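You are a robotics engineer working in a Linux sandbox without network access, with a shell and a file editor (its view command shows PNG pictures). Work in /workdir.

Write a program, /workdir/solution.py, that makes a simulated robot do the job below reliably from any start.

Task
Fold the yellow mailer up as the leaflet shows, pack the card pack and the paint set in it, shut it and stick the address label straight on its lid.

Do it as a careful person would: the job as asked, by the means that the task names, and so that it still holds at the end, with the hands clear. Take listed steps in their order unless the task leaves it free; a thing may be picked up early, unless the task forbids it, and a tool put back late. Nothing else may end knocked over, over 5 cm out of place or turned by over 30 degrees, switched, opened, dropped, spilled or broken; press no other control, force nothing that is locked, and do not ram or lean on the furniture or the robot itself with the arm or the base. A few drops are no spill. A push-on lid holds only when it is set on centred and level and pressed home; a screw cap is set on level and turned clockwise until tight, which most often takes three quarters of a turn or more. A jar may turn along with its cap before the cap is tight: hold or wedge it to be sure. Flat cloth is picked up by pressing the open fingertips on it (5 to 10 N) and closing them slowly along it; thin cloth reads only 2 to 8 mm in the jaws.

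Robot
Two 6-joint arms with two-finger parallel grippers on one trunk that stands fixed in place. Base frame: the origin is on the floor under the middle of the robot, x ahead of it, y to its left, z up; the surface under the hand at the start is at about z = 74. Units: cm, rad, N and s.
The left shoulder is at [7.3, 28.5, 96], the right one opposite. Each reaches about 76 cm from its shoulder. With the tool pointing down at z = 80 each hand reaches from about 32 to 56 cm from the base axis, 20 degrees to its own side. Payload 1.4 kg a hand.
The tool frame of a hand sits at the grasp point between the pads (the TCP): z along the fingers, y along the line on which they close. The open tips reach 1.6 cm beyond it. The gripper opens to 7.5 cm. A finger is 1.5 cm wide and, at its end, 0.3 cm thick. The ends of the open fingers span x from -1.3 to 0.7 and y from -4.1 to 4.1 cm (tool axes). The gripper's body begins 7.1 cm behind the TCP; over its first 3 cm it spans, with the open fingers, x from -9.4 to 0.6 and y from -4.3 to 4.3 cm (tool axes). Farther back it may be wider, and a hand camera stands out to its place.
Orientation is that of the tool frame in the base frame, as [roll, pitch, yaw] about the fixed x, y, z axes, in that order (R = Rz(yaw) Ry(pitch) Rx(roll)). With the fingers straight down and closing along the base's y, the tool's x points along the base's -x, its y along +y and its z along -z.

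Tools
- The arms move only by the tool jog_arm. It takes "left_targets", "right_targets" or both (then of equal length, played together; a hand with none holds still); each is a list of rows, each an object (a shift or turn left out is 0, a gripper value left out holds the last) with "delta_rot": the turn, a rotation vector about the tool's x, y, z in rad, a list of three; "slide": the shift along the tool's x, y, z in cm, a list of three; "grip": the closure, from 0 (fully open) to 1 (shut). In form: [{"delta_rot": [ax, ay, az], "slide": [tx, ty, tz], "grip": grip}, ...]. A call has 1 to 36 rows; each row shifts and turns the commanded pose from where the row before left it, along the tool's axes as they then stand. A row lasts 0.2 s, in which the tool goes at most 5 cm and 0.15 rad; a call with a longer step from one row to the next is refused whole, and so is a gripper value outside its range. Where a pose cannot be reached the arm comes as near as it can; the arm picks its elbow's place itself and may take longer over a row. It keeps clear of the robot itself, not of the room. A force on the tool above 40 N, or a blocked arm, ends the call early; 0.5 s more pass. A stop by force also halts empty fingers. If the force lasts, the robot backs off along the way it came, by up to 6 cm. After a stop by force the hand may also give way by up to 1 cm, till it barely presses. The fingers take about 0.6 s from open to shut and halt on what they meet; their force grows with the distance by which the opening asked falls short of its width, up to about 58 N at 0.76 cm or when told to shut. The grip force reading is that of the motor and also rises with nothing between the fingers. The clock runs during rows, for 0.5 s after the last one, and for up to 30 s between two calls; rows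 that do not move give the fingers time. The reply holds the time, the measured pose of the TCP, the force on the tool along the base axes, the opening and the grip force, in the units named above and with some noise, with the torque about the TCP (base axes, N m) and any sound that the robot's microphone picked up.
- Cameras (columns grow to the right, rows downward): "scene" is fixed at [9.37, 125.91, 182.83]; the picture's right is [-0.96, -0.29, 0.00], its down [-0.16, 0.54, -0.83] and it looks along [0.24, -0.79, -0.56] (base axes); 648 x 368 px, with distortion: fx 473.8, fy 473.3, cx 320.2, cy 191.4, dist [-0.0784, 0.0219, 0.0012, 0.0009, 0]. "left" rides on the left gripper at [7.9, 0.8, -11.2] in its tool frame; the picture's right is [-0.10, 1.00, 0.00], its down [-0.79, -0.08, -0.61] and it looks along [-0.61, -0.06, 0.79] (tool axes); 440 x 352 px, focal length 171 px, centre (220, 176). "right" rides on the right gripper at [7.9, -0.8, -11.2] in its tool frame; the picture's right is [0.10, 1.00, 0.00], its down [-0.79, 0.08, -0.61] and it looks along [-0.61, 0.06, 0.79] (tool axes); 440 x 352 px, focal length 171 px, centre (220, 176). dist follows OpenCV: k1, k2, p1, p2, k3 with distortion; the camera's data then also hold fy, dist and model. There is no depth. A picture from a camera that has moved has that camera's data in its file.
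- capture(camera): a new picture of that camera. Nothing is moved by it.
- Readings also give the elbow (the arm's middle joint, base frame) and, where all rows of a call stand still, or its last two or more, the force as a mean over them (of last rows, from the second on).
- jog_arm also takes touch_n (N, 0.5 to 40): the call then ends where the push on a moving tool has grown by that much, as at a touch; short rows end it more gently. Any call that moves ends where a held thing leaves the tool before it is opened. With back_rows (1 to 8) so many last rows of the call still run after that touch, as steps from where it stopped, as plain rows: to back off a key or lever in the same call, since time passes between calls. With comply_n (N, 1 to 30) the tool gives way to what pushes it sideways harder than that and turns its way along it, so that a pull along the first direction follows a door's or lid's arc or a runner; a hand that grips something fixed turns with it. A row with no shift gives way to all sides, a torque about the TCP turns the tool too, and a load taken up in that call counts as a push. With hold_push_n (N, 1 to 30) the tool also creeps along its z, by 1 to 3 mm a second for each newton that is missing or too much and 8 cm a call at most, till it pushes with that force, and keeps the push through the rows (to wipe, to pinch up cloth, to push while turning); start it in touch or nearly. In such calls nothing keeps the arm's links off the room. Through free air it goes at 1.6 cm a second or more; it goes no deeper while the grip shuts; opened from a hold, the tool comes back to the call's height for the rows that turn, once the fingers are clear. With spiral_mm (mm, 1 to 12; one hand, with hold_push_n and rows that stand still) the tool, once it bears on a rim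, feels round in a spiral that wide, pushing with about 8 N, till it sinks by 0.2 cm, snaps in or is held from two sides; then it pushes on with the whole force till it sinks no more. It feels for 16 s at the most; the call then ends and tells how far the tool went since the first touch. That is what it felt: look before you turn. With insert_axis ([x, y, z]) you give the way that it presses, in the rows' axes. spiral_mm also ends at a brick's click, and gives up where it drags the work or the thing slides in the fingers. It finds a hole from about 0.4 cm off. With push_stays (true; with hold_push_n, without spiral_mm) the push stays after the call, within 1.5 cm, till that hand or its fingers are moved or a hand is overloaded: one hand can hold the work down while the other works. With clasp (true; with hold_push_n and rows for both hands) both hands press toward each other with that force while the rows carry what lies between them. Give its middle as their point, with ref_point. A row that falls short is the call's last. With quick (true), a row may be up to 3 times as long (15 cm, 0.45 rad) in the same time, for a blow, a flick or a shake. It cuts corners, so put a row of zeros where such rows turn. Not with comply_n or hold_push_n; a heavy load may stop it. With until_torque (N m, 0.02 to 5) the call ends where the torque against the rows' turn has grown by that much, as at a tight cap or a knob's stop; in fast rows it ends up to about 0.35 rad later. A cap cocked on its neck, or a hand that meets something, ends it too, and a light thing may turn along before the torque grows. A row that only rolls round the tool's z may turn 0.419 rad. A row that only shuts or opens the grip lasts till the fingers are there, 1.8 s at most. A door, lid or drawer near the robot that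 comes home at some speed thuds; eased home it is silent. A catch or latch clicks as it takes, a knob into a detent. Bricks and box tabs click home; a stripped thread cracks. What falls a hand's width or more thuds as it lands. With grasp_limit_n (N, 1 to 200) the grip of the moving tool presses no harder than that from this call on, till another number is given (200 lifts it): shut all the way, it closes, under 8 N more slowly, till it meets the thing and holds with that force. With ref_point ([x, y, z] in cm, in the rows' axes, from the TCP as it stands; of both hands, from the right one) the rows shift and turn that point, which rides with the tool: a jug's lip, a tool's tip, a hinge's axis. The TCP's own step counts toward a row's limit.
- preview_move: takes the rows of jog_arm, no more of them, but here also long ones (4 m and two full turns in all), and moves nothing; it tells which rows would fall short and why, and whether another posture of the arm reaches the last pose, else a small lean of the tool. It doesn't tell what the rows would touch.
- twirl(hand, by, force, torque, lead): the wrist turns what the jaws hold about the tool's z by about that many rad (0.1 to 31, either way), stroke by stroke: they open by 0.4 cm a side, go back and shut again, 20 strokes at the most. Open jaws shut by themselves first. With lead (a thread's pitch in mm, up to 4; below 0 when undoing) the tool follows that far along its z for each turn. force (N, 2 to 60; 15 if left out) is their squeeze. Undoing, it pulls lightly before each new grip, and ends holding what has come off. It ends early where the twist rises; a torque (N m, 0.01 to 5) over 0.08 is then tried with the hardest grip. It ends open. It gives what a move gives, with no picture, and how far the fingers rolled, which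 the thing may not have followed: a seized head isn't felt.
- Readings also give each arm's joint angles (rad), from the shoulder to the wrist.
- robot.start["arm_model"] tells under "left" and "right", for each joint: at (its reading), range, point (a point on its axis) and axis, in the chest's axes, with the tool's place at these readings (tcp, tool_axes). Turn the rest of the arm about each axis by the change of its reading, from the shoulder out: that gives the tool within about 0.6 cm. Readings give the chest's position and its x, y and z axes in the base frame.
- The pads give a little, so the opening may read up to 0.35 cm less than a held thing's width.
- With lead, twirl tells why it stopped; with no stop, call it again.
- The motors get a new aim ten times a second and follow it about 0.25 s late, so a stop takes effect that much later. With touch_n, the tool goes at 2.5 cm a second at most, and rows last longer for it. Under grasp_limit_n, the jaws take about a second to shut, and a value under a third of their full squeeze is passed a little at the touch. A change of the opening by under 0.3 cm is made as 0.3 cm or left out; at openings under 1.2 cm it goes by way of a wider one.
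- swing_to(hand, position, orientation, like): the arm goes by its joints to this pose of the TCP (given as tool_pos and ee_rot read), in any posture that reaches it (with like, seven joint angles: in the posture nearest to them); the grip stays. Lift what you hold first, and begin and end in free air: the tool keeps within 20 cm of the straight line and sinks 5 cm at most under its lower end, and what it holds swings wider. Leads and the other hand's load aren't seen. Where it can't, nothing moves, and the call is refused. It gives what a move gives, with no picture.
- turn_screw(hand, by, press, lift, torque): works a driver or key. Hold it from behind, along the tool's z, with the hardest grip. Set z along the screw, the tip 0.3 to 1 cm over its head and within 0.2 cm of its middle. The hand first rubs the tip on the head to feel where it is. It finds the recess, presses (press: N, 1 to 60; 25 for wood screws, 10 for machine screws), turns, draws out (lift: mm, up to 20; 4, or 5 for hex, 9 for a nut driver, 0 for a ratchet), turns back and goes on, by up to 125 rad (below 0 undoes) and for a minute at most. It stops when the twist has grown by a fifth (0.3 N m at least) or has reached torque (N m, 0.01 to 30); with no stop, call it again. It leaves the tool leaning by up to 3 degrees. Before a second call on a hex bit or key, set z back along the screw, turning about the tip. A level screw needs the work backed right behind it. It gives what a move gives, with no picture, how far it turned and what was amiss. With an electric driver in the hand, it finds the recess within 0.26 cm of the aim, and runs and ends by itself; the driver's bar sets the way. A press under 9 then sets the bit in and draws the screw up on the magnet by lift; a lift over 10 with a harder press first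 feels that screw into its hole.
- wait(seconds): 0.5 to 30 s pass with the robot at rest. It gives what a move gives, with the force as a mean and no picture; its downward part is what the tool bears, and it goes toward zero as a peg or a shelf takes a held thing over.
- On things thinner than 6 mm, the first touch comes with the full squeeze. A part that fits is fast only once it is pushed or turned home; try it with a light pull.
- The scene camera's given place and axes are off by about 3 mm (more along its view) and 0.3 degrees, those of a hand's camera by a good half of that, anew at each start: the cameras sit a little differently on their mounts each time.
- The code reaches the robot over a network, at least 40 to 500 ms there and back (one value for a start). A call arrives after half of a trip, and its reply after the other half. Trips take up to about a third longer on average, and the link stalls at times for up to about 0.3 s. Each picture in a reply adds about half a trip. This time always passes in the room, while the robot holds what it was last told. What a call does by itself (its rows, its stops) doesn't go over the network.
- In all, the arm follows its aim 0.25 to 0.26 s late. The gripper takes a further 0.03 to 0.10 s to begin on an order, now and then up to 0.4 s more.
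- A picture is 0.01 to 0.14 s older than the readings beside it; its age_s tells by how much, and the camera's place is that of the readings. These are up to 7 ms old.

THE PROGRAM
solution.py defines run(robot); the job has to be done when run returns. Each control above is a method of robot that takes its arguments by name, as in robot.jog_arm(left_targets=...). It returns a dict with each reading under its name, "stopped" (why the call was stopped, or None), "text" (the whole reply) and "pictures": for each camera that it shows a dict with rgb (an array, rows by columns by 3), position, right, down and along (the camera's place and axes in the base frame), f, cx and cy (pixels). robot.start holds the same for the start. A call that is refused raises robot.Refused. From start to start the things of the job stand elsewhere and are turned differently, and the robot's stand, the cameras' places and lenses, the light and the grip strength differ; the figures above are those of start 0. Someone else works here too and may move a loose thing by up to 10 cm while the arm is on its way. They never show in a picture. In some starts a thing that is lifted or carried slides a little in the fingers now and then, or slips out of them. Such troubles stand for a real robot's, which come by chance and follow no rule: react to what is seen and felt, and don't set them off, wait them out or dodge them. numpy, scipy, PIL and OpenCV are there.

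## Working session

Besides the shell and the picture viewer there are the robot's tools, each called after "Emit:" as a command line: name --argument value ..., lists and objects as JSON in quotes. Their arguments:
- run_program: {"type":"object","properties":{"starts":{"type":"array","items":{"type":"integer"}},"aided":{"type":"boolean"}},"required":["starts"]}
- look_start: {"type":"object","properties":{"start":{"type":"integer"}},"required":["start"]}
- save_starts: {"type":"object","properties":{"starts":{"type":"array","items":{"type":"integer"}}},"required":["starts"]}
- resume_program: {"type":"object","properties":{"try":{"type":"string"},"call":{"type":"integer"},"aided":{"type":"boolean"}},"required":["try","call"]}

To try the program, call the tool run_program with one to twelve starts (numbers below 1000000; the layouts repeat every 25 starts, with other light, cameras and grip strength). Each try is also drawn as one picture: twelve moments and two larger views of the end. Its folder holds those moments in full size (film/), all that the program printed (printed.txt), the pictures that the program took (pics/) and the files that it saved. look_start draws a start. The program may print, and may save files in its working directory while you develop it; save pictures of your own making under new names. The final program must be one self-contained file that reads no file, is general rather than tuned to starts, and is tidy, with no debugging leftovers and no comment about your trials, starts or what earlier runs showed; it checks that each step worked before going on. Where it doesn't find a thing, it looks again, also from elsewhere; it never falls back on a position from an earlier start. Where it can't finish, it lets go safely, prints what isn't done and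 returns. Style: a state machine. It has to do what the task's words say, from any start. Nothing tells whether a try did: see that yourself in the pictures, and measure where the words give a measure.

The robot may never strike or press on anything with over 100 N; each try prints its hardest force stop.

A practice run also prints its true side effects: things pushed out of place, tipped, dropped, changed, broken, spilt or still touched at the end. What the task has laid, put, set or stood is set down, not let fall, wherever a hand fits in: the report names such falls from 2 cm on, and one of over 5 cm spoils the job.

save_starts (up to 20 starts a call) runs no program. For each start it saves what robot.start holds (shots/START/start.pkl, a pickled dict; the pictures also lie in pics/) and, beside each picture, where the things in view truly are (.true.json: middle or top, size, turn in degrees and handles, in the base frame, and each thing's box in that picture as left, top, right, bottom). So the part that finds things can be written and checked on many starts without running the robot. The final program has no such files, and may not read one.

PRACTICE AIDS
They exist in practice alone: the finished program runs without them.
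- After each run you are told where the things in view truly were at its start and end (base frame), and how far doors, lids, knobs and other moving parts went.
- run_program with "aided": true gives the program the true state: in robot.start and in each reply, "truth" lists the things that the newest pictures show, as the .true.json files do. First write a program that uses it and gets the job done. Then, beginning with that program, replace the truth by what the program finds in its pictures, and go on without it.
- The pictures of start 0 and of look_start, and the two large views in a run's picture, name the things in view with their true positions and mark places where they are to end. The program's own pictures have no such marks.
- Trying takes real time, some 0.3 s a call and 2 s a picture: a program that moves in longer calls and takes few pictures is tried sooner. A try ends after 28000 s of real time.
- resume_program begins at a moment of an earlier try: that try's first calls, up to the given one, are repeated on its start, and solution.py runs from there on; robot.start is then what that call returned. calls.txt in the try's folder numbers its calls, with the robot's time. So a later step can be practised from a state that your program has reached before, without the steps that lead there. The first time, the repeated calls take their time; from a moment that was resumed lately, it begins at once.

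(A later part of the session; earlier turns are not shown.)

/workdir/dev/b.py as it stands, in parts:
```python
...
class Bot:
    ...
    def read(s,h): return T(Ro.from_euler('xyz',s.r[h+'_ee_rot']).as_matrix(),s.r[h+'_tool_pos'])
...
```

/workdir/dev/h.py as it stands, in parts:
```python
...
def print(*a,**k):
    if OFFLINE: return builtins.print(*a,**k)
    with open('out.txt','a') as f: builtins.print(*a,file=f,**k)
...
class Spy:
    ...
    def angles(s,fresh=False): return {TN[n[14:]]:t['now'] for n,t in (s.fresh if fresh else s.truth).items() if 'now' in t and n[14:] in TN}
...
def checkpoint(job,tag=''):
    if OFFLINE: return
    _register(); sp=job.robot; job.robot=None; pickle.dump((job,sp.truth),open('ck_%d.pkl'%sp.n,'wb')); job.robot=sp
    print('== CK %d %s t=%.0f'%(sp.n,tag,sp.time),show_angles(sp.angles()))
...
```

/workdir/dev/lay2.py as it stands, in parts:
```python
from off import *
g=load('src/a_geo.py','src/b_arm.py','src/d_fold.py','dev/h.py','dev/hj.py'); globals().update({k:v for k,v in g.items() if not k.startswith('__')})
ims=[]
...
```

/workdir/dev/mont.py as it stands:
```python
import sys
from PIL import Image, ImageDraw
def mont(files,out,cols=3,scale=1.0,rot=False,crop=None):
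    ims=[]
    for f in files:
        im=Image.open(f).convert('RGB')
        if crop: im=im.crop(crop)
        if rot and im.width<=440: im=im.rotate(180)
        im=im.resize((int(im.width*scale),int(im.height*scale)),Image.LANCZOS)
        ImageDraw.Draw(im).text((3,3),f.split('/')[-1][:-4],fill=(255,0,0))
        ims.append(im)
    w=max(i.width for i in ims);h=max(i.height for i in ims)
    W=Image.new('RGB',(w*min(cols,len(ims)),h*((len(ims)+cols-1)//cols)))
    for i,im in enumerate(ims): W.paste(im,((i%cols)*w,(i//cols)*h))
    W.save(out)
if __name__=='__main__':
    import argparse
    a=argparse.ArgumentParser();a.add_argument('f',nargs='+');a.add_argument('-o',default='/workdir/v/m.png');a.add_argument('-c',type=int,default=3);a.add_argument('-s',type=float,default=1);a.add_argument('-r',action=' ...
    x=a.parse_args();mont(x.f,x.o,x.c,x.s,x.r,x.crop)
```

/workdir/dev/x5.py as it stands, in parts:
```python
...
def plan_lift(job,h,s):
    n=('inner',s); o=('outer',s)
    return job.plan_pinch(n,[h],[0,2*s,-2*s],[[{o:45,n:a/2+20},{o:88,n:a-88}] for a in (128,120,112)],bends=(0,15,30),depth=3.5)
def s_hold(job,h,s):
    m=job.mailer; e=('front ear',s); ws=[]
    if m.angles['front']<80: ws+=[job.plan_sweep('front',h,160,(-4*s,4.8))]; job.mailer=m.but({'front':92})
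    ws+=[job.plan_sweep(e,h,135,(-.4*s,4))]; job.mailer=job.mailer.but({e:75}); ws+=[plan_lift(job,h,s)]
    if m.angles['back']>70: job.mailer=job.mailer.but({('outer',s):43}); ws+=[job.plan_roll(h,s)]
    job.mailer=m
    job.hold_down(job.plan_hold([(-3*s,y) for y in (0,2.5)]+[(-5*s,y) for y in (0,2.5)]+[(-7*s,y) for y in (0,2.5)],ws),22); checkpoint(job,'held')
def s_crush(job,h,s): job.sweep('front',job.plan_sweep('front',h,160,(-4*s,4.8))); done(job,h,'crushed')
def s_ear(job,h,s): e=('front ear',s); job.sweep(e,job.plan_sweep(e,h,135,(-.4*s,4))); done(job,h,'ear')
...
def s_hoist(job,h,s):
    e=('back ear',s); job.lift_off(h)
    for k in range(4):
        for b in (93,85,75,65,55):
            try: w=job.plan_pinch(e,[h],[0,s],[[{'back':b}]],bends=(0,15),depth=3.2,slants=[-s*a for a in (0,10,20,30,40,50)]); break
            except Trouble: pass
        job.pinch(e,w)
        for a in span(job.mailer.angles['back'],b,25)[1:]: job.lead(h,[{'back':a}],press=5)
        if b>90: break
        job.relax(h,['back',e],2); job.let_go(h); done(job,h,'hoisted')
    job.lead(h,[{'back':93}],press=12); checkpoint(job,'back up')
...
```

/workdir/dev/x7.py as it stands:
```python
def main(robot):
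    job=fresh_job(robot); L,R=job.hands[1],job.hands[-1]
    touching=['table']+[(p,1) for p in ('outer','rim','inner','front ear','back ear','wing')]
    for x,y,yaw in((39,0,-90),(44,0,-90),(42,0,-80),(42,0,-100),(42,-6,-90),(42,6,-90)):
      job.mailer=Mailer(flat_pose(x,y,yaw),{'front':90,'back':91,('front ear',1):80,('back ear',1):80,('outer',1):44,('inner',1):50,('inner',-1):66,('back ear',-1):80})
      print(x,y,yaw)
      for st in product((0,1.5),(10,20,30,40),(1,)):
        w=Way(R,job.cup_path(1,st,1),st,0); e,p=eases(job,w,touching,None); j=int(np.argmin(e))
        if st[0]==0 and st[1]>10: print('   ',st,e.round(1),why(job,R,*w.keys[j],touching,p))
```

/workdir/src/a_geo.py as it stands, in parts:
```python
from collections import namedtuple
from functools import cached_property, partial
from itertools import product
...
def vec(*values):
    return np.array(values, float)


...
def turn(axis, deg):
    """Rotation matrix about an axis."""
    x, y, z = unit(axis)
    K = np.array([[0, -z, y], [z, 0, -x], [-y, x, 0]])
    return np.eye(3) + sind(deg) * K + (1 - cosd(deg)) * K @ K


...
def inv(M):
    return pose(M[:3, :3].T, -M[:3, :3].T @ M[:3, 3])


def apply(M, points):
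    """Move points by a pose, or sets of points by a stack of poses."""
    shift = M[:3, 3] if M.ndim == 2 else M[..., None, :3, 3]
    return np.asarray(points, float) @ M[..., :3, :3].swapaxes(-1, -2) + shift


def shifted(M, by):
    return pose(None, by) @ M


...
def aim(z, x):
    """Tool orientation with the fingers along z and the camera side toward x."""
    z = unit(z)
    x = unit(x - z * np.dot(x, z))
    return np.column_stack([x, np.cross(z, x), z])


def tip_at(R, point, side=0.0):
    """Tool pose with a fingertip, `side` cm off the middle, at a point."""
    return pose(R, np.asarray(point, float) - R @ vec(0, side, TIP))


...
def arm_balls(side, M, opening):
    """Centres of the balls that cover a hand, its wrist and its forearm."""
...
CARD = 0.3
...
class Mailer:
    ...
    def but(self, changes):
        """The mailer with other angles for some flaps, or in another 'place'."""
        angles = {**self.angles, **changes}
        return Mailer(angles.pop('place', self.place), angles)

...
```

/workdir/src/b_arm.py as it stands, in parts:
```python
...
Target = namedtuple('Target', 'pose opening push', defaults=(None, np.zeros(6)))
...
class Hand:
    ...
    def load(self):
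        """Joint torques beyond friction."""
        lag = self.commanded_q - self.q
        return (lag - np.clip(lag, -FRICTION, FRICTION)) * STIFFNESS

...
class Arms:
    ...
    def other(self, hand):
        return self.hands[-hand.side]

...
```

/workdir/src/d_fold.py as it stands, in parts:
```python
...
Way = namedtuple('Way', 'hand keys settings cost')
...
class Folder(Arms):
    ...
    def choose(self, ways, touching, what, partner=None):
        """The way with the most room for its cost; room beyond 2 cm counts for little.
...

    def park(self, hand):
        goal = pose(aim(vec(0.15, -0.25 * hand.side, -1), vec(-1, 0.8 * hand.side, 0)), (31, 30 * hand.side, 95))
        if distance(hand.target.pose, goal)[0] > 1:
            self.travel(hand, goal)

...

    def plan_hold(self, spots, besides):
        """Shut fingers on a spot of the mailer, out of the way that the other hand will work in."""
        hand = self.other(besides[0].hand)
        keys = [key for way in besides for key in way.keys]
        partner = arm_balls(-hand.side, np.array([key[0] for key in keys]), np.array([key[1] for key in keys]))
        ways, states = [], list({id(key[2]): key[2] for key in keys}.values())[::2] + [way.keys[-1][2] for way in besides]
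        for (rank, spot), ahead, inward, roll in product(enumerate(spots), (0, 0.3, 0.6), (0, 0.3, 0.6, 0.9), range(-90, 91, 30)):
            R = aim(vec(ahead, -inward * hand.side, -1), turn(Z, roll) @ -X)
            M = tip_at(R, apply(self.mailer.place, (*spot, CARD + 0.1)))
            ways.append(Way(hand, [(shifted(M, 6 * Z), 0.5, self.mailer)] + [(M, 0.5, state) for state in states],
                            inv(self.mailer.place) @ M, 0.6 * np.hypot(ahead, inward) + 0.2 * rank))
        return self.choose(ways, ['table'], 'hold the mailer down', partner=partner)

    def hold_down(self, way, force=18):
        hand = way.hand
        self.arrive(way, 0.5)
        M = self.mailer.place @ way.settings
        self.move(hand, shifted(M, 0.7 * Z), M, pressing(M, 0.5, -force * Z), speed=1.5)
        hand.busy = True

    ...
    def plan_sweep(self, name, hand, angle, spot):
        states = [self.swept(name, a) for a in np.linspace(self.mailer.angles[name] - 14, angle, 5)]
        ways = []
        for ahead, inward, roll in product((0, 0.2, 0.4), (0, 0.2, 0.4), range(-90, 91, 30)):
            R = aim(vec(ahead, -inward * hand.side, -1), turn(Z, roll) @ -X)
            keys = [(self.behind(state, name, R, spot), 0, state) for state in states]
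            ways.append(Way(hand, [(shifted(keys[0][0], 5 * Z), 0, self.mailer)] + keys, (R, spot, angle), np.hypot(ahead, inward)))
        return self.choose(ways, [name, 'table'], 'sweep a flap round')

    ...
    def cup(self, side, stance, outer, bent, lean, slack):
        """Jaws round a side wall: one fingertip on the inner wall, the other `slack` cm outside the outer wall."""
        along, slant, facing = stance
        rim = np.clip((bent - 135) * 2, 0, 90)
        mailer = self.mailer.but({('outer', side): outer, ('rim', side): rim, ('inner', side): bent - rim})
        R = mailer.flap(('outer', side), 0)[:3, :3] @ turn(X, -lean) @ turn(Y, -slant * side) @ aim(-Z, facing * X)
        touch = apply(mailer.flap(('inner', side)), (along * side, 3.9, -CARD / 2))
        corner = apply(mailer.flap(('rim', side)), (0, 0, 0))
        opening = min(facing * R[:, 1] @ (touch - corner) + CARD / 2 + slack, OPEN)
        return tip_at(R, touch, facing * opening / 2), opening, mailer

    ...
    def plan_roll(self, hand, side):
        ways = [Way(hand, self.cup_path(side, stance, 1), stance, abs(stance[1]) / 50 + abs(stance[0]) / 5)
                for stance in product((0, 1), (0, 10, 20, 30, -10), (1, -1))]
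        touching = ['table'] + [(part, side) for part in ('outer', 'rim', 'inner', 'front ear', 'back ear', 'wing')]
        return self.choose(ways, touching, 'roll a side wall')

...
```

```bash
cd /workdir; sed -i 's/turn(Y, -slant \* side)/turn(Y, slant * side)/' src/d_fold.py; sed -i 's/product((0, 1), (0, 10, 20, 30, -10), (1, -1))/product((0, 1), (0, 10, 20, 30, 40), (1, -1))/' src/d_fold.py; cd dev; ./o x7.py
```

```text
39 0 -90
    (0, 20, 1) [ 5.9  5.2  0.7 -0.5 -0.5 -0.5] tu/link0:-0.5 trunk/cam:7.6
    (0, 30, 1) [3.6 5.2 2.8 1.5 1.5 1.5] li/finger12:1.5 trunk/cam:6.1
    (0, 40, 1) [1.8 5.  3.3 2.5 2.3 1.2] fr/finger7:1.2 trunk/cam:5.0
44 0 -90
    (0, 20, 1) [ 6.   5.   0.7 -0.5 -0.6 -0.6] tu/link0:-0.6 table/cam:10.0
    (0, 30, 1) [6.  4.9 2.8 1.5 1.5 1.5] li/finger12:1.5 table/cam:9.9
    (0, 40, 1) [5.9 4.8 3.3 2.5 2.3 1.2] fr/finger7:1.2 table/cam:5.3
42 0 -80
    (0, 20, 1) [ 6.   5.   0.7 -0.5 -0.7 -0.8] tu/link0:-0.8 table/cam:10.0
    (0, 30, 1) [5.8 4.8 2.8 1.5 1.5 1.5] li/finger12:1.5 table/cam:9.9
    (0, 40, 1) [5.6 4.5 3.3 2.5 2.3 1.2] fr/finger7:1.2 table/cam:5.3
42 0 -100
    (0, 20, 1) [ 4.2  5.5  0.7 -0.5 -0.5 -0.4] li/finger12:-0.5 trunk/cam:8.9
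    (0, 30, 1) [2.3 5.3 2.8 1.5 1.5 1.5] li/finger12:1.5 trunk/cam:7.5
    (0, 40, 1) [0.9 4.1 3.3 2.5 2.3 1.2] trunk/cam:0.9 j3:1.5
42 -6 -90
    (0, 20, 1) [ 5.3  2.   0.7 -0.5 -0.7 -0.7] tu/link0:-0.7 table/cam:10.0
    (0, 30, 1) [5.  1.9 2.8 1.5 1.5 1.5] li/finger12:1.5 trunk/cam:9.1
    (0, 40, 1) [4.5 1.9 3.3 2.5 2.3 1.2] fr/finger7:1.2 table/cam:5.3
42 6 -90
    (0, 20, 1) [ 8.9  6.7  0.7 -0.5 -0.5 -0.4] li/finger12:-0.5 trunk/cam:10.6
    (0, 30, 1) [6.6 6.1 2.8 1.5 1.5 1.5] li/finger12:1.5 trunk/cam:9.1
    (0, 40, 1) [4.8 5.3 3.3 2.5 2.3 1.2] fr/finger7:1.2 table/cam:5.3
cpu 0.13653874397277832
```

```bash
cd /workdir; python3 - <<'E'
s=open('src/d_fold.py').read()
a=s.index("    def plan_hold("); b=s.index("    def hold_down(")
s=s[:a]+'''    def plan_hold(self, hand, spots, besides=()):
        """Shut fingers on a spot of the base, out of the ways that the other hand will work in."""
        keys = [key for way in besides for key in way.keys]
        partner = arm_balls(-hand.side, np.array([key[0] for key in keys]), np.array([key[1] for key in keys])) if keys else None
        ways, states = [], [self.mailer] + [key[2] for way in besides for key in way.keys[::-2]]
        for spot, ahead, inward, roll in product(spots, (0, 0.3, 0.6), (0, 0.3, 0.6, 0.9), range(-90, 91, 30)):
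            R = aim(vec(ahead, -inward * hand.side, -1), turn(Z, roll) @ -X)
            M = tip_at(R, apply(self.mailer.place, (*spot, CARD + 0.1)))
            ways.append(Way(hand, [(shifted(M, 6 * Z), 0.5, self.mailer)] + [(M, 0.5, state) for state in states],
                            inv(self.mailer.place) @ M, 0.6 * np.hypot(ahead, inward - 0.5) + 0.1 * np.hypot(*spot)))
        return self.choose(ways, ['table'], 'hold the mailer down', partner=partner)

'''+s[b:]
s=s.replace("product((0, 1), (0, 10, 20, 30, 40), (1, -1))","product((0, -1), (0, 10, 20, 28, 35, 42), (1, -1))")
s=s.replace('''    def park(self, hand):''','''    @contextmanager
    def imagining(self, *ways):
        """Plan as if hands stood at the ends of these ways; the mailer may be changed at will meanwhile."""
        mailer, hands = self.mailer, [(hand, hand.target, hand.busy) for hand in self.hands.values()]
        for way in ways:
            way.hand.target, way.hand.busy = Target(*way.keys[-1][:2]), True
        try:
            yield
        finally:
            self.mailer = mailer
            for hand, target, busy in hands:
                hand.target, hand.busy = target, busy

    def park(self, hand):''')
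open('src/d_fold.py','w').write(s)
s=open('src/a_geo.py').read()
s=s.replace("from functools","from contextlib import contextmanager\nfrom functools")
open('src/a_geo.py','w').write(s)
s=open('dev/x5.py').read()
a=s.index('def s_hold'); b=s.index('def s_crush')
s=s[:a]+'''def s_hold(job,h,s):
    m=job.mailer; e=('front ear',s); ws=[]; o=job.other(h); Y=2.2 if m.angles['front']<80 else 0
    with job.imagining(job.plan_hold(o,[(-5*s,Y)])):
        if Y: ws+=[job.plan_sweep('front',h,160,(-4*s,4.8))]; job.mailer=m.but({'front':92})
        ws+=[job.plan_sweep(e,h,135,(-.4*s,4))]; job.mailer=job.mailer.but({e:75}); ws+=[plan_lift(job,h,s)]
        if m.angles['back']>70: job.mailer=job.mailer.but({('outer',s):43,('inner',s):50}); ws+=[job.plan_roll(h,s)]
    job.hold_down(job.plan_hold(o,[(-x*s,Y) for x in (3,5,6.5)],ws),22); checkpoint(job,'held')
'''+s[b:]
s=s.replace("for b in (93,85,75,65,55):","for b in (93,85,75,65,55)[3*(k==0):]:")
open('dev/x5.py','w').write(s)
E
cd dev; ./o x5.py | tail -32
```

```text
 > flip a flap left ((-4.5, 25, 1), 42) cost 1.2 k2 Rfe/finger1:4.5 j4:6.2
 > catch a flap left ((-4.5, 0, 1), 77, (, fr=100)) cost 2.9 k1 trunk/link1:1.4 table/body:8.6
 flip False 0.0
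 => front fr=51 [39.  0.] -90
 > flip a flap right ((2, 0, 1), 42) cost 0.8 k1 goods/finger3:3.3 Rfe/finger0:3.7
 > catch a flap right ((2, 12, 1), 63, (Ri=138)) cost 1.5 k1 goods/finger6:2.0 Rfe/finger0:5.9
 flip False 0.0
 => prebent fr=51 Ri=73 [39.  0.] -90
 > flip a flap right ((0, 12, 1), 30) cost 2.0 k1 Ri/finger7:2.0 table/body:9.0
 > catch a flap right ((-1, 25, 1), 55, (Rbe=126)) cost 3.1 k1 Ri/cam:0.7 goods/finger11:6.0
 flip False 0.0
 => prebent fr=51 Rbe=66 Ri=73 [39.  0.] -90
 > flip a flap left ((-2, -25, -1), 48) cost 2.7 k1 feeder/finger9:0.8 Lfe/finger0:3.1
 > catch a flap left ((-2, -25, -1), 77, (Li=138)) cost 4.0 k1 feeder/finger9:0.6 trunk/cam:4.8
 flip False 0.0
 => prebent fr=51 Rbe=66 Ri=73 Li=73 [39.  0.] -90
 > flip a flap left ((0, -12, -1), 30) cost 2.0 k1 Li/finger7:2.0 feeder/finger10:7.3
 > catch a flap left ((1, -25, -1), 55, (Lbe=126)) cost 3.1 k1 Li/cam:0.7 feeder/body:2.5
 flip False 0.0
 => prebent fr=51 Rbe=66 Ri=73 Lbe=66 Li=73 [39.  0.] -90
 > hold the mailer down left xy -5.0 1.7 yaw 180 tilt 17 cost 1.1 k1 Lbe/finger0:5.2 table/body:7.8
  best [ 2.4 -1.1  1.1  0.5 -0.4 -0.8] right (yaw 124 tilt 29, (-4, 4.8), 160) trunk/cam:-1.1 Rfe/finger3:1.6
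TROUBLE no room to sweep a flap round
cpu 2.8657939434051514
```

```bash
cd /workdir; python3 - <<'E'
s=open('src/d_fold.py').read()
s=s.replace("product((0, 0.2, 0.4), (0, 0.2, 0.4), range(-90, 91, 30))","product((0, 0.2, 0.4), (0, 0.2, 0.4, 0.6), range(-90, 91, 30))")
s=s.replace("0.6 * np.hypot(ahead, inward - 0.5) + 0.1 * np.hypot(*spot)","(0.6 if besides else 5) * np.hypot(ahead, inward - 0.6) + 0.1 * np.hypot(*spot)")
open('src/d_fold.py','w').write(s)
E
cd dev; ./o x5.py | tail -n +21
```

```text
 > hold the mailer down left xy -5.8 2.2 yaw -113 tilt 31 cost 2.0 k1 Lbe/body:1.3 table/body:6.6
 > sweep a flap round right (yaw 120 tilt 0, (-4, 4.8), 160) cost 0.7 k2 Rfe/finger3:2.4 j6:4.6
 > sweep a flap round right (yaw 150 tilt 0, (-0.4, 4), 135) cost 0.7 k2 Ri/finger5:2.4 trunk/cam:6.8
 > pinch a flap right (at 0.8 4.1 slant 30 f1, 73.03999999999999, (Ro=45 Ri=76, Ro=88 Ri=24)) cost 1.7 k4 other:2.1 Rr/finger0:3.2
 > hold the mailer down left xy -5.8 2.2 yaw -113 tilt 31 cost 2.0 k1 Lbe/body:1.3 other:2.1
 > sweep a flap round right (yaw 120 tilt 0, (-4, 4.8), 160) cost 0.7 k2 Rfe/finger3:2.4 j6:4.6
 => crushed fr=93 Rbe=66 Ri=73 Lbe=66 Li=73 [39.  0.] -90
 > sweep a flap round right (yaw 150 tilt 0, (-0.4, 4), 135) cost 0.7 k2 Ri/finger5:2.4 trunk/cam:6.9
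 => ear fr=93 Rfe=78 Rbe=66 Ri=73 Lbe=66 Li=73 [39.  0.] -90
 > pinch a flap right (at 0.8 4.1 slant 30 f1, 73.03999999999999, (Ro=45 Ri=76, Ro=88 Ri=24)) cost 1.7 k4 other:2.1 Rr/finger0:3.2
 => lifted fr=93 Rfe=78 Rbe=66 Ro=44 Ri=41 Lbe=66 Li=73 [39.  0.] -90
 > pinch a flap left (at -0.7 4.0 slant 10 f-1, 66.08000000000001, (ba=65)) cost 2.0 k0 j4:0.9 reach:1.3
 => hoisted fr=93 ba=31 Rfe=78 Rbe=66 Ro=44 Ri=41 Lbe=66 Li=73 [39.  0.] -90
 > pinch a flap left (at 0.8 4.0 slant 30 f-1, 66.08000000000001, (ba=93)) cost 3.2 k3 table/cam:0.1 fr/body:0.7
 > roll a side wall right (0, 35, 1) cost 1.9 k5 fr/finger7:1.6 trunk/cam:5.5
 => rolled fr=93 ba=93 Rfe=78 Rbe=66 Ro=44 Ri=41 Lbe=66 Li=73 [39.  0.] -90
 > hold the mailer down right xy 5.4 -0.4 yaw 5 tilt 23 cost 4.5 k1 Rr/finger7:0.9 table/body:7.7
 > sweep a flap round left (yaw 83 tilt 32, (0.4, 4), 135) cost 2.1 k5 other:1.3 fr/finger4:1.5
  best [ 1.6 -0.2  2.1 -3.6 -2.  -0.9 -2.1] left (at 2.0 4.0 slant -0 f-1, 73.03999999999999, (Lo=45 Li=76, Lo=88 Li=24)) tu/link1:-3.6 j4:-0.3
TROUBLE no room to pinch a flap
cpu 7.424680471420288
```

```bash
cd /workdir; sed -i 's/bends=(0,15,30),depth=3.5)/bends=(0,15,30),depth=3.5,slants=[s*a for a in (-15,0,15,30,38,45)])/' dev/x5.py; cd dev; ./o x5.py | tail -n 12; cd ..; dev/mk dev/x5.py
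```

```text
 > pinch a flap right (at 0.8 4.1 slant 30 f1, 73.03999999999999, (Ro=45 Ri=76, Ro=88 Ri=24)) cost 1.7 k4 other:2.1 Rr/finger0:3.2
 => lifted fr=93 Rfe=78 Rbe=66 Ro=44 Ri=41 Lbe=66 Li=73 [39.  0.] -90
 > pinch a flap left (at -0.7 4.0 slant 10 f-1, 66.08000000000001, (ba=65)) cost 2.0 k0 j4:0.9 reach:1.3
 => hoisted fr=93 ba=31 Rfe=78 Rbe=66 Ro=44 Ri=41 Lbe=66 Li=73 [39.  0.] -90
 > pinch a flap left (at 0.8 4.0 slant 30 f-1, 66.08000000000001, (ba=93)) cost 3.2 k3 table/cam:0.1 fr/body:0.7
 > roll a side wall right (0, 35, 1) cost 1.9 k5 fr/finger7:1.6 trunk/cam:5.5
 => rolled fr=93 ba=93 Rfe=78 Rbe=66 Ro=44 Ri=41 Lbe=66 Li=73 [39.  0.] -90
 > hold the mailer down right xy 5.4 -0.4 yaw 5 tilt 23 cost 4.5 k1 Rr/finger7:0.9 table/body:7.7
 > sweep a flap round left (yaw 83 tilt 32, (0.4, 4), 135) cost 2.1 k5 other:1.3 fr/finger4:1.5
  best [ 1.6 -0.2  2.1 -3.6 -2.  -0.9 -2.1] left (at 2.0 4.0 slant -0 f-1, 73.03999999999999, (Lo=45 Li=76, Lo=88 Li=24)) tu/link1:-3.6 j4:-0.3
TROUBLE no room to pinch a flap
cpu 7.903263807296753
```

Emit:
run_program --starts '[1]' --aided true

```text
start 1: the program ran to its end; ended at 376 s after 223 calls; force stops 0; side effects: none; picture: runs/034_start1/film.png
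truly, at the start (base frame, cm): yellow mailer middle [36.7, 1.4, 74.1], turned -88.0 degrees; card pack middle [44.5, -31.8, 76.0], turned -172.0 degrees; yellow mailer inside top [37.1, 1.4, 74.3], turned -88.0 degrees; paint set middle [45.1, -41.8, 76.0], turned -179.0 degrees; address label middle [42.7, 30.3, 81.5], turned -73.0 degrees; yellow mailer left front ear middle [27.6, 12.8, 74.1], turned to -0.0 degrees (shut 90.0, open 0.0); yellow mailer left outer wall middle [36.4, 13.8, 74.1], turned to -0.0 degrees (shut 90.0, open 0.0); yellow mailer left wall top middle [36.3, 17.2, 74.1], turned to 0.0 degrees (shut 90.0, open 0.0); yellow mailer front wall middle [27.8, 1.2, 74.1], turned to 0.0 degrees (shut 90.0, open 0.0); yellow mailer left inner wall middle [36.2, 20.5, 74.1], turned to 0.0 degrees (shut 90.0, open 0.0); yellow mailer left back ear middle [45.2, 13.3, 74.1], turned to 0.0 degrees (shut 90.0, open 0.0); yellow mailer back wall middle [45.7, 1.7, 74.1], turned to -0.0 degrees (shut 90.0, open 0.0); yellow mailer right inner wall middle [37.2, -17.7, 74.1], turned to 0.0 degrees (shut 90.0, open 0.0); yellow mailer right wall top middle [37.1, -14.3, 74.1], turned to 0.0 degrees (shut 90.0, open 0.0); yellow mailer right front ear middle [28.2, -10.4, 74.1], turned to -0.0 degrees (shut 90.0, open 0.0); yellow mailer right outer wall middle [37.1, -11.0, 74.1], turned to -0.0 degrees (shut 90.0, open 0.0)
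truly, at the end (base frame, cm): yellow mailer middle [36.6, 0.4, 74.1], turned -83.0 degrees; card pack middle [44.5, -31.8, 76.0], turned -172.0 degrees; yellow mailer inside top [37.0, 0.4, 74.3], turned -83.0 degrees; paint set middle [45.1, -41.8, 76.0], turned -179.0 degrees; address label middle [42.7, 30.3, 81.5], turned -73.0 degrees; yellow mailer left inner wall middle [34.4, 17.5, 77.0], turned to 68.2 degrees (shut 90.0, open 0.0); yellow mailer right front ear middle [30.6, -10.1, 77.8], turned to 76.2 degrees (shut 90.0, open 0.0); yellow mailer left wall top middle [34.6, 16.0, 74.2], turned to -0.5 degrees (shut 90.0, open 0.0); yellow mailer left outer wall middle [35.0, 12.7, 74.2], turned to 0.3 degrees (shut 90.0, open 0.0); yellow mailer left back ear middle [41.5, 11.4, 77.8], turned to 57.2 degrees (shut 90.0, open 0.0); yellow mailer right inner wall middle [38.4, -14.8, 78.5], turned to 91.0 degrees (shut 90.0, open 0.0); yellow mailer left front ear middle [26.7, 10.8, 75.6], turned to -0.0 degrees (shut 90.0, open 0.0); yellow mailer right outer wall middle [38.1, -11.9, 74.8], turned to 11.8 degrees (shut 90.0, open 0.0); yellow mailer right wall top middle [38.5, -15.2, 75.5], turned to 1.3 degrees (shut 90.0, open 0.0); yellow mailer front wall middle [28.1, -0.7, 75.6], turned to 29.0 degrees (shut 90.0, open 0.0); yellow mailer right back ear middle [44.0, -9.2, 77.8], turned to 57.1 degrees (shut 90.0, open 0.0)
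truly, parts that move: yellow mailer left front ear turns from 90 (shut) to 0 (open) degrees: -0 at the start, -0 to -0 on the way, -0 at the end; yellow mailer left outer wall turns from 90 (shut) to 0 (open) degrees: -0 at the start, -0.2 to 0.8 on the way, 0.3 at the end; yellow mailer left wall top turns from 90 (shut) to 0 (open) degrees: 0 at the start, -0.6 to 10.2 on the way, -0.5 at the end; yellow mailer front wall turns from 90 (shut) to 0 (open) degrees: 0 at the start, 0 to 100.1 on the way, 29 at the end; yellow mailer left inner wall turns from 90 (shut) to 0 (open) degrees: 0 at the start, -1 to 134.5 on the way, 68.2 at the end; yellow mailer left back ear turns from 90 (shut) to 0 (open) degrees: 0 at the start, 0 to 113.7 on the way, 57.2 at the end; yellow mailer back wall turns from 90 (shut) to 0 (open) degrees: -0 at the start, -0.6 to 92.4 on the way, 92.4 at the end; yellow mailer right inner wall turns from 90 (shut) to 0 (open) degrees: 0 at the start, -0.2 to 154.8 on the way, 91 at the end
```

```bash
cd /workdir; dev/lg 034_start1 | grep -v '^== CK.*flipped' | cut -c1-130 | sed -n '/=> front/,$p'
```

```text
 => front fr=49 [38.3  0. ] -90
== CK 45 front t=66 fr=49
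 > flip a flap right ((2, 0, 1), 42) cost 0.8 k1 goods/finger3:3.3 Rfe/finger0:3.7
 > catch a flap right ((2, 12, 1), 63, (Ri=138)) cost 1.5 k1 goods/finger5:2.1 Rfe/finger0:5.9
#55 83s r [18 -2.4 2.7] m[0.73 -0.36 0.33] 1.8° F [3 -1 16] o6.19 Ri=44 Rr=5 
#56 85s r [18.9 -2.1 3 ] m[0.04 -0.11 -0.21] 0.5° F [-1 2 -1] o7.46 Ri=18 Rr=1 
 flip True 17.7
#61 91s r [19.9 -2.2 1 ] m[-0.23 -0.15 -0.05] 0.4° F [-1 1 -1] o2.35 |box -0.3 0.1 0.0 0° t0 
#62 93s r [19.8 -2.2 1.4] m[-0.8 -0.18 0.35] 2.6° F [1 0 4] o1.69 Ri=24 |box -0.3 0.1 0.0 0° t0 
#63 95s r [17.7 -2.1 4.3] m[-0.35 -0.14 0.16] 1.3° F [0 1 -1] o0.21 Ri=48 Rr=12 Ro=2 
#65 100s r [13 -2.2 3 ] m[0.25 -0.24 -0.09] 0.7° F [5 -4 5] o0.21 Ri=132 Ro=-0 Rr=8 
#66 104s r [17.3 -2.2 4.1] m[0.01 -0.16 -0.26] 0.6° F [-1 3 0] o0.21 Ri=74 Rr=0 
#67 107s r [19.2 -3.5 10.7] m[0.02 -0.04 -0.28] 0.0° F [-0 -0 -2] o3.01 Ri=67 
 => prebent fr=49 Ri=67 [38.1  0. ] -90
== CK 68 prebent t=107 fr=49 Ri=67
 > flip a flap right ((-1, 25, 1), 48) cost 1.6 k2 reach:1.8 j4:4.0
 > catch a flap right ((0, 12, 1), 55, (Rbe=114)) cost 2.4 k1 Ri/finger7:1.5 goods/finger11:5.9
#76 116s r [11.4 9.7 0.4] m[0.19 -0.35 0.08] 1.4° F [-0 1 17] o6.36 |box 0.3 -0.0 0.0 -0° t0 
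#78 121s r [10.3 9.7 2.7] m[0.68 -0.28 0.37] 1.6° F [4 -1 16] o5.03 Rbe=50 
#79 123s r [11.8 10.2 3.5] m[0.08 0.2 0.22] 0.1° F [-2 3 -0] o7.49 Rbe=21 
 flip True 20.7
#85 131s r [12.5 8.7 1.4] m[-0.47 -0.31 0.33] 1.8° F [0 0 3] o1.20 Rbe=24 
#86 133s r [11.2 9.1 3.3] m[-0.03 0.11 0.06] 1.0° F [0 0 -0] o0.21 Rbe=54 |box 0.3 0.2 0.0 1° t0 
#88 138s r [7.3 9.1 3.7] m[-0.12 0.14 0.1 ] 1.2° F [4 -5 4] o0.21 Rbe=113 ba=-0 |box -0.1 0.5 0.0 -1° t0 
#89 141s r [11.1 9.1 3.5] m[0.11 0.15 0.06] 0.9° F [-1 2 2] o0.21 Rbe=60 |box 0.2 0.3 0.0 1° t0 
#90 144s r [14.4 7.6 9.1] m[-0.05 0.01 -0.23] 0.3° F [-1 4 -0] o3.01 Rbe=57 |box 0.2 0.3 0.0 1° t0 
 => prebent fr=48 Rbe=57 Ri=67 [38.3 -0.1] -89
== CK 91 prebent t=144 fr=48 Ri=67 Rbe=57
 > flip a flap left ((-2, -25, -1), 48) cost 1.9 k1 feeder/finger9:1.5 Lfe/finger0:3.2
 > catch a flap left ((-2, -25, -1), 77, (Li=138)) cost 3.4 k1 feeder/finger9:1.1 trunk/cam:3.6
#100 156s l [-19 -2.1 0.6] m[-0.43 -0.09 0.27] 1.7° F [-2 -4 22] o7.11 |box -0.3 0.0 0.0 0° t0 
#102 160s l [-16.9 -2 2.6] m[0.15 -0.04 -0.04] 1.0° F [-3 -2 18] o4.66 |box -0.3 0.0 0.0 0° t0 
#103 162s l [-18.9 -2 3.3] m[-0.01 -0.02 0.03] 0.2° F [3 2 -2] o7.50 |box -0.3 -0.1 0.0 0° t0 
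 flip False -1.0
#109 171s l [-17.5 -2 3.4] m[-0.53 -0 0.71] 1.4° F [-3 -1 19] o6.12 Li=52 Lr=3 
#110 173s l [-18.9 -1.8 3.3] m[-0.04 0.17 -0.12] 0.2° F [2 2 -1] o7.49 Li=22 Lr=1 
 flip True 21.7
#117 180s l [-18.5 -2.1 0.5] m[-0.19 -0.09 0.2 ] 0.9° F [-1 -2 19] o6.43 Li=24 
#119 185s l [-16.7 -1.9 2.4] m[0.03 0.07 0.01] 1.1° F [-2 -1 16] o4.07 Li=91 Lr=10 
#120 187s l [-18.9 -1.8 3.6] m[-0.04 0.17 0.23] 0.1° F [2 2 -1] o7.50 Li=46 Lr=1 
 flip False 45.8
#129 196s l [-19 -1.7 2.9] m[0.4 0.32 0.25] 1.2° F [0 2 -0] o1.54 Li=50 
#130 198s l [-16.9 -1.3 4.2] m[0.03 0.67 0.13] 1.8° F [-1 -0 -1] o0.20 Li=72 Lr=5 |box -0.2 0.5 0.0 0° t1 
#132 203s l [-13.2 -1.5 2.7] m[-0.08 0.52 0 ] 1.5° F [-4 -2 7] o0.21 Li=134 |box -0.1 0.6 0.0 1° t0 
#133 207s l [-17.2 -1.5 4 ] m[-0.02 0.46 -0.01] 1.3° F [2 1 0] o0.20 Li=76 Lr=-1 
#134 210s l [-18.9 -5 9.7] m[-0.04 0 -0.35] 0.4° F [1 -0 -1] o3.00 Li=69 
 => prebent fr=48 Rbe=57 Ri=66 Li=69 [38.2  0.3] -89
== CK 135 prebent t=210 fr=48 Li=69 Ri=66 Rbe=57
 > flip a flap left ((1, -25, -1), 48) cost 1.6 k1 Li/finger7:1.8 feeder/finger10:6.4
 > catch a flap left ((0, -12, -1), 55, (Lbe=114)) cost 2.4 k1 Li/finger7:1.5 feeder/body:2.2
#141 217s l [-11.5 9.8 0.6] m[-0.28 -0.21 0.35] 1.4° F [-0 -1 21] o6.57 |box -0.3 0.1 0.0 1° t0 
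#143 222s l [-11.7 8.8 1.9] m[-1.97 -1.21 -0.47] 6.2° F [-0 1 17] o5.03 Lbe=51 
#144 224s l [-12.2 9.2 2.2] m[-0.44 -0.85 -1.13] 1.8° F [2 2 -2] o7.46 Lbe=20 |box 0.1 -0.4 0.0 2° t0 
 flip True 20.2
#151 233s l [-12.6 8.9 1.4] m[0.46 -0.14 0.25] 2.4° F [-0 0 2] o1.25 Lbe=23 
#152 234s l [-11 9.1 3.3] m[0.23 0.14 -0.08] 1.2° F [-1 0 -0] o0.21 Lbe=54 
#154 239s l [-7.7 8.5 2.9] m[-0.33 -0.53 -0.76] 2.1° F [-5 -4 4] o0.21 Lbe=114 |box 0.4 0.4 0.0 1° t0 
#155 243s l [-10.8 9.2 3.5] m[0.14 0.16 -0.03] 0.6° F [1 -1 3] o0.21 Lbe=59 
#156 245s l [-14.3 7.7 8.9] m[0.15 0.15 -0.44] 0.3° F [1 4 -2] o3.01 Lbe=57 
 => prebent fr=48 Rbe=56 Ri=66 Lbe=57 Li=68 [37.9  0.3] -89
== CK 157 prebent t=245 fr=48 Li=68 Lbe=57 Ri=66 Rbe=56
 > hold the mailer down left xy -5.8 2.2 yaw -114 tilt 31 cost 1.7 k1 Lbe/body:1.6 table/body:6.6
 > sweep a flap round right (yaw 120 tilt 0, (-4, 4.8), 160) cost 0.7 k3 Rfe/finger3:2.5 j6:5.2
 > sweep a flap round right (yaw 150 tilt 0, (-0.4, 4), 135) cost 0.7 k5 fr/finger2:2.5 other:7.5
 > pinch a flap right (at 0.8 4.1 slant 30 f1, 66.1, (Ro=45 Ri=76, Ro=88 Ri=24)) cost 2.0 k0 trunk/cam:1.7 goods/finger0:6.8
 > hold the mailer down left xy -5.8 2.2 yaw -114 tilt 31 cost 1.7 k1 Lbe/body:1.6 other:2.0
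== CK 160 held t=255 fr=48 Li=68 Lbe=57 Ri=66 Rbe=56
 > sweep a flap round right (yaw 120 tilt 0, (-4, 4.8), 160) cost 0.7 k3 Rfe/finger3:2.5 j6:5.2
#163 264s r [4.7 -0.2 0.7] m[0.72 1.2 -1.09] 3.6° F [2 -4 1] o0.00 fr=37 
 => crushed fr=38 Rbe=56 Ri=66 Lbe=57 Li=68 [37.9  0.3] -89
== CK 166 crushed t=268 fr=38 Li=68 Lbe=57 Ri=66 Rbe=56
 > sweep a flap round right (yaw 120 tilt 0, (-0.4, 4), 135) cost 1.2 k1 fr/finger2:1.6 trunk/cam:1.7
#169 275s r [7 -8.4 3.6] m[0.88 -1.66 -0.32] 3.2° F [2 -2 2] o0.00 Rfe=137 fr=16 
#171 278s r [11.9 -6.4 10.7] m[0.1 -0.25 0 ] 0.4° F [-0 0 -1] o0.00 Rfe=78 fr=27 
 => ear fr=27 Rfe=78 Rbe=56 Ri=66 Lbe=57 Li=68 [37.9  0.3] -89
== CK 172 ear t=278 fr=27 Li=68 Lbe=57 Ri=66 Rfe=78 Rbe=56
 > pinch a flap right (at 0.8 4.1 slant 30 f1, 66.1, (Ro=45 Ri=76, Ro=88 Ri=24)) cost 1.9 k0 trunk/cam:1.8 goods/finger0:6.7
#179 295s r [12.6 0.3 7.3] m[-0.09 0.34 0.04] 0.6° F [2 -2 -1] o0.21 Ri=75 Rr=3 Ro=43 
#180 297s r [8.4 0.3 9.7] m[-0.17 0.33 0.27] 0.8° F [4 -0 -2] o0.21 Ri=26 Rr=-2 Ro=88 Rfe=88 
#181 299s r [14.7 0.4 7.6] m[0.25 0.38 0.01] 0.9° F [-2 2 -1] o0.21 Ri=47 Ro=41 Rfe=78 
#182 301s r [15 -3.5 13.5] m[0.07 0.04 -0.07] 0.2° F [-1 1 -2] o3.01 Ri=50 
 => lifted fr=27 Rfe=78 Rbe=56 Ro=41 Rr=-2 Ri=50 Lbe=57 Li=68 [37.9  0.3] -89
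== CK 183 lifted t=301 fr=27 Li=68 Lbe=57 Ri=50 Rr=-2 Rfe=78 Ro=41 Rbe=56
 > pinch a flap left (at 0.3 4.0 slant 10 f-1, 72.0, (ba=65)) cost 2.9 k3 Lfe/cam:0.3 table/cam:2.5
#189 314s l [-10.1 8.8 2.1] m[0.98 -0.16 0.28] 2.1° F [-0 -0 2] o0.27 Lbe=69 |box -0.3 0.0 0.0 0° t0 
#192 319s l [-9.6 7.9 3.1] m[0.11 -0.07 -0.3 ] 1.2° F [2 4 4] o0.21 Lbe=71 ba=21 |box 0.0 0.1 -0.1 1° t0 
#193 321s l [-9.7 6.6 3.7] m[0.04 -0 -0.28] 0.9° F [1 4 2] o0.21 ba=43 |box 0.0 0.1 -0.1 1° t0 
#194 322s l [-9.8 5.1 3.8] m[-0.04 -0.01 -0.15] 0.7° F [1 1 6] o0.21 ba=65 |box 0.0 0.1 0.0 1° t0 
#195 325s l [-10.3 7.4 3.3] m[0.01 -0.14 -0.19] 1.0° F [-1 -4 2] o0.21 Lbe=57 ba=30 
#196 328s l [-13.9 5.7 8.9] m[0.12 0.02 -0.17] 0.6° F [1 4 -1] o3.01 ba=25 
 => hoisted fr=28 ba=25 Rfe=78 Rbe=57 Ro=41 Rr=-2 Ri=51 Lbe=57 Li=68 [37.7  0.4] -89
== CK 197 hoisted t=328 fr=28 Li=68 Lbe=57 ba=25 Ri=51 Rr=-2 Rfe=78 Ro=41 Rbe=57
 > pinch a flap left (at 0.8 4.0 slant 30 f-1, 56.9, (ba=93)) cost 3.2 k3 table/cam:0.1 Li/cam:1.2
#204 341s l [-10.3 6.2 3.6] m[0.15 -0.16 -0.32] 1.2° F [1 3 5] o0.21 ba=46 
#205 343s l [-10.4 4.8 3.5] m[0.05 -0.07 -0.34] 1.0° F [1 3 2] o0.21 ba=69 
#206 344s l [-10.5 3.4 2.9] m[-0.08 -0.12 -0.25] 1.2° F [-1 0 6] o0.21 Lbe=55 ba=92 |box 0.0 0.1 0.0 2° t0 
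#207 346s l [-10.5 3.3 2.9] m[-0.08 -0.26 -0.2 ] 1.1° F [-2 -0 12] o0.21 |box 0.0 0.1 -0.1 2° t0 
== CK 207 back up t=346 fr=28 Li=68 Lbe=56 ba=92 Ri=51 Rr=-2 Rfe=78 Ro=41 Rbe=57
 > roll a side wall right (0, 35, 1) cost 1.8 k0 trunk/cam:1.7 j3:5.6
#208 349s r [20.8 -3 8.8] m[0.2 -0.13 -0.19] 0.6° F [0 0 2] o4.91 Ro=1 |box 0.0 0.1 0.0 2° t0 
#210 352s r [19.1 -0.2 3.9] m[0.14 -0.21 -0.2 ] 0.6° F [-0 1 -2] o3.40 Ri=70 Rr=2 Rbe=54 
#211 354s r [11.5 -0.9 5.9] m[0.99 -0.94 -1.28] 3.9° F [2 -1 1] o5.56 Ri=120 Rr=8 
#212 355s r [9.3 -0 4.4] m[1.91 -0.01 -1.21] 4.8° F [2 2 -1] o4.70 Lbe=59 Ri=135 Rbe=68 |box -1.2 0.8 -0.1 0° t0 
#213 357s r [8.9 -0.5 4.2] m[1.27 -0.51 -0.77] 3.0° F [2 1 1] o4.41 |box -1.2 0.8 -0.1 0° t0 
#214 358s r [8.9 -0.5 3.7] m[1.08 -0.54 -0.65] 2.3° F [2 -2 2] o3.56 Ri=138 |box -1.2 0.8 -0.1 0° t0 
#215 359s r [9 -0.5 3.2] m[0.98 -0.53 -0.37] 2.1° F [-1 0 2] o2.67 Ri=143 Rbe=72 |box -1.2 0.8 -0.1 0° t0 
#216 360s r [9.2 -0.5 2.3] m[0.53 -0.5 -0.33] 1.8° F [-0 -0 3] o1.54 Ri=155 Rbe=77 |box -1.2 0.8 -0.1 0° t0 
#217 362s r [9.3 -0.5 2.1] m[0.43 -0.47 -0.28] 1.3° F [-1 -0 3] o0.92 Rr=11 |box -1.2 0.8 -0.1 0° t0 
#218 363s r [9.2 -0.3 2.2] m[0.27 -0.32 -0.19] 0.9° F [-0 -1 2] o0.00 |box -1.2 0.8 -0.1 0° t0 
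#219 364s r [9.1 -0.4 2.1] m[0.14 -0.4 -0.28] 1.7° F [-0 1 12] o0.00 Rfe=76 |box -1.2 0.8 -0.1 0° t0 
#220 367s r [9.2 0.4 2.4] m[0.28 0.36 0.02] 0.3° F [0 0 1] o7.48 Ri=138 Rr=4 |box -1.2 0.8 -0.1 0° t0 
#221 368s r [9 -4.6 8.8] m[0.09 0.01 -0.12] 0.2° F [-1 3 -1] o7.48 Ri=91 |box -1.2 0.7 -0.1 -1° t0 
#222 376s l [-13.7 -1.4 6.5] m[0.09 -0.02 0.11] 0.2° F [1 1 -4] o3.02 Lbe=57 Ro=12 Rr=1 fr=29 Rbe=57 |box -0.1 -1.2 -0.1 4° t0 
 => rolled fr=29 ba=92 Rfe=76 Rbe=57 Ro=12 Ri=91 Lbe=57 Li=68 [36.6  0.4] -83
== CK 223 rolled t=376 fr=29 Li=68 Lbe=57 ba=92 Ri=91 Rfe=76 Ro=12 Rbe=57
 > hold the mailer down right xy 5.7 1.7 yaw 2 tilt 34 cost 4.0 k1 tu/link0:0.8 table/cam:5.2
 > sweep a flap round left (yaw 83 tilt 32, (4, 4.8), 160) cost 3.2 k1 trunk/link1:0.2 Li/cam:2.4
 > sweep a flap round left (yaw 83 tilt 32, (0.4, 4), 135) cost 1.6 k5 fr/finger4:1.8 other:3.5
  best [-1.6  0.9  0.9 -1.4 -1.6  0.8 -1.2] left (at 1.0 4.0 slant -38 f-1, 98.2, (Lo=45 Li=76, Lo=88 Li=24)) trunk/cam:-1.6 fr/fi
TROUBLE no room to pinch a flap
```

View /workdir/runs/034_start1/film.png

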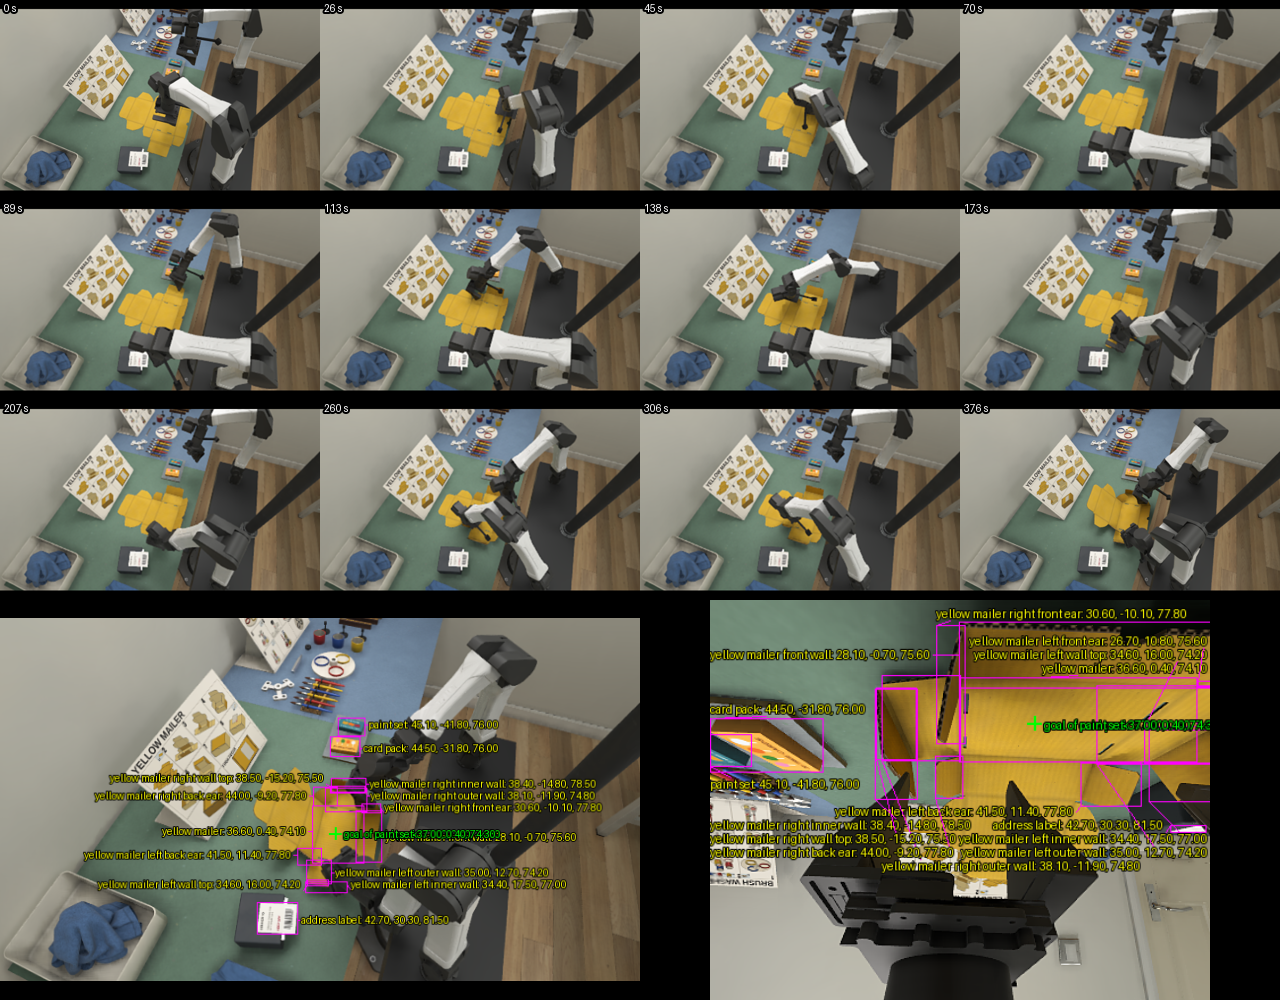

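```bash
cd /workdir; ls runs/034_start1/pics | grep png | tail -12 | tr '\n' ' '; python3 - <<'E'
import pickle,glob
for f in sorted(glob.glob('/workdir/runs/034_start1/shot_*.pkl'))[-9:]:
    d=pickle.load(open(f,'rb')); t=d['truth']
    print(f[-7:-4],d['cam'],[(n[14:],t[n]['now'],n in d['fresh']) for n in ('yellow mailer right outer wall','yellow mailer right back ear','yellow mailer back wall')])
E
cd runs/034_start1; python3 ../../dev/mont.py $(ls pics/*.png | tail -9 | head -6) -s 1 -c 3 -o /workdir/v/a.png
```

```text
190_left.png 194_right.png 198_right.png 200_right.png 205_right.png 207_right.png 217_right.png 222_left.png 233_left.png 235_left.png 246_right.png 261_right.png 168 right [('right outer wall', 0.0, True), ('right back ear', 56.4, False), ('back wall', 0.0, True)]
172 right [('right outer wall', 0.0, True), ('right back ear', 56.4, False), ('back wall', 0.0, True)]
174 right [('right outer wall', 0.0, True), ('right back ear', 56.4, False), ('back wall', 0.0, True)]
183 right [('right outer wall', 40.9, True), ('right back ear', 56.3, False), ('back wall', 0.0, True)]
187 left [('right outer wall', 40.7, False), ('right back ear', 56.3, False), ('back wall', -0.0, True)]
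197 left [('right outer wall', 40.7, False), ('right back ear', 56.6, False), ('back wall', 25.2, True)]
199 left [('right outer wall', 40.7, False), ('right back ear', 56.6, False), ('back wall', 25.2, True)]
209 right [('right outer wall', 1.2, True), ('right back ear', 56.6, False), ('back wall', 92.1, True)]
223 right [('right outer wall', 11.8, True), ('right back ear', 57.1, True), ('back wall', 92.4, False)]
```

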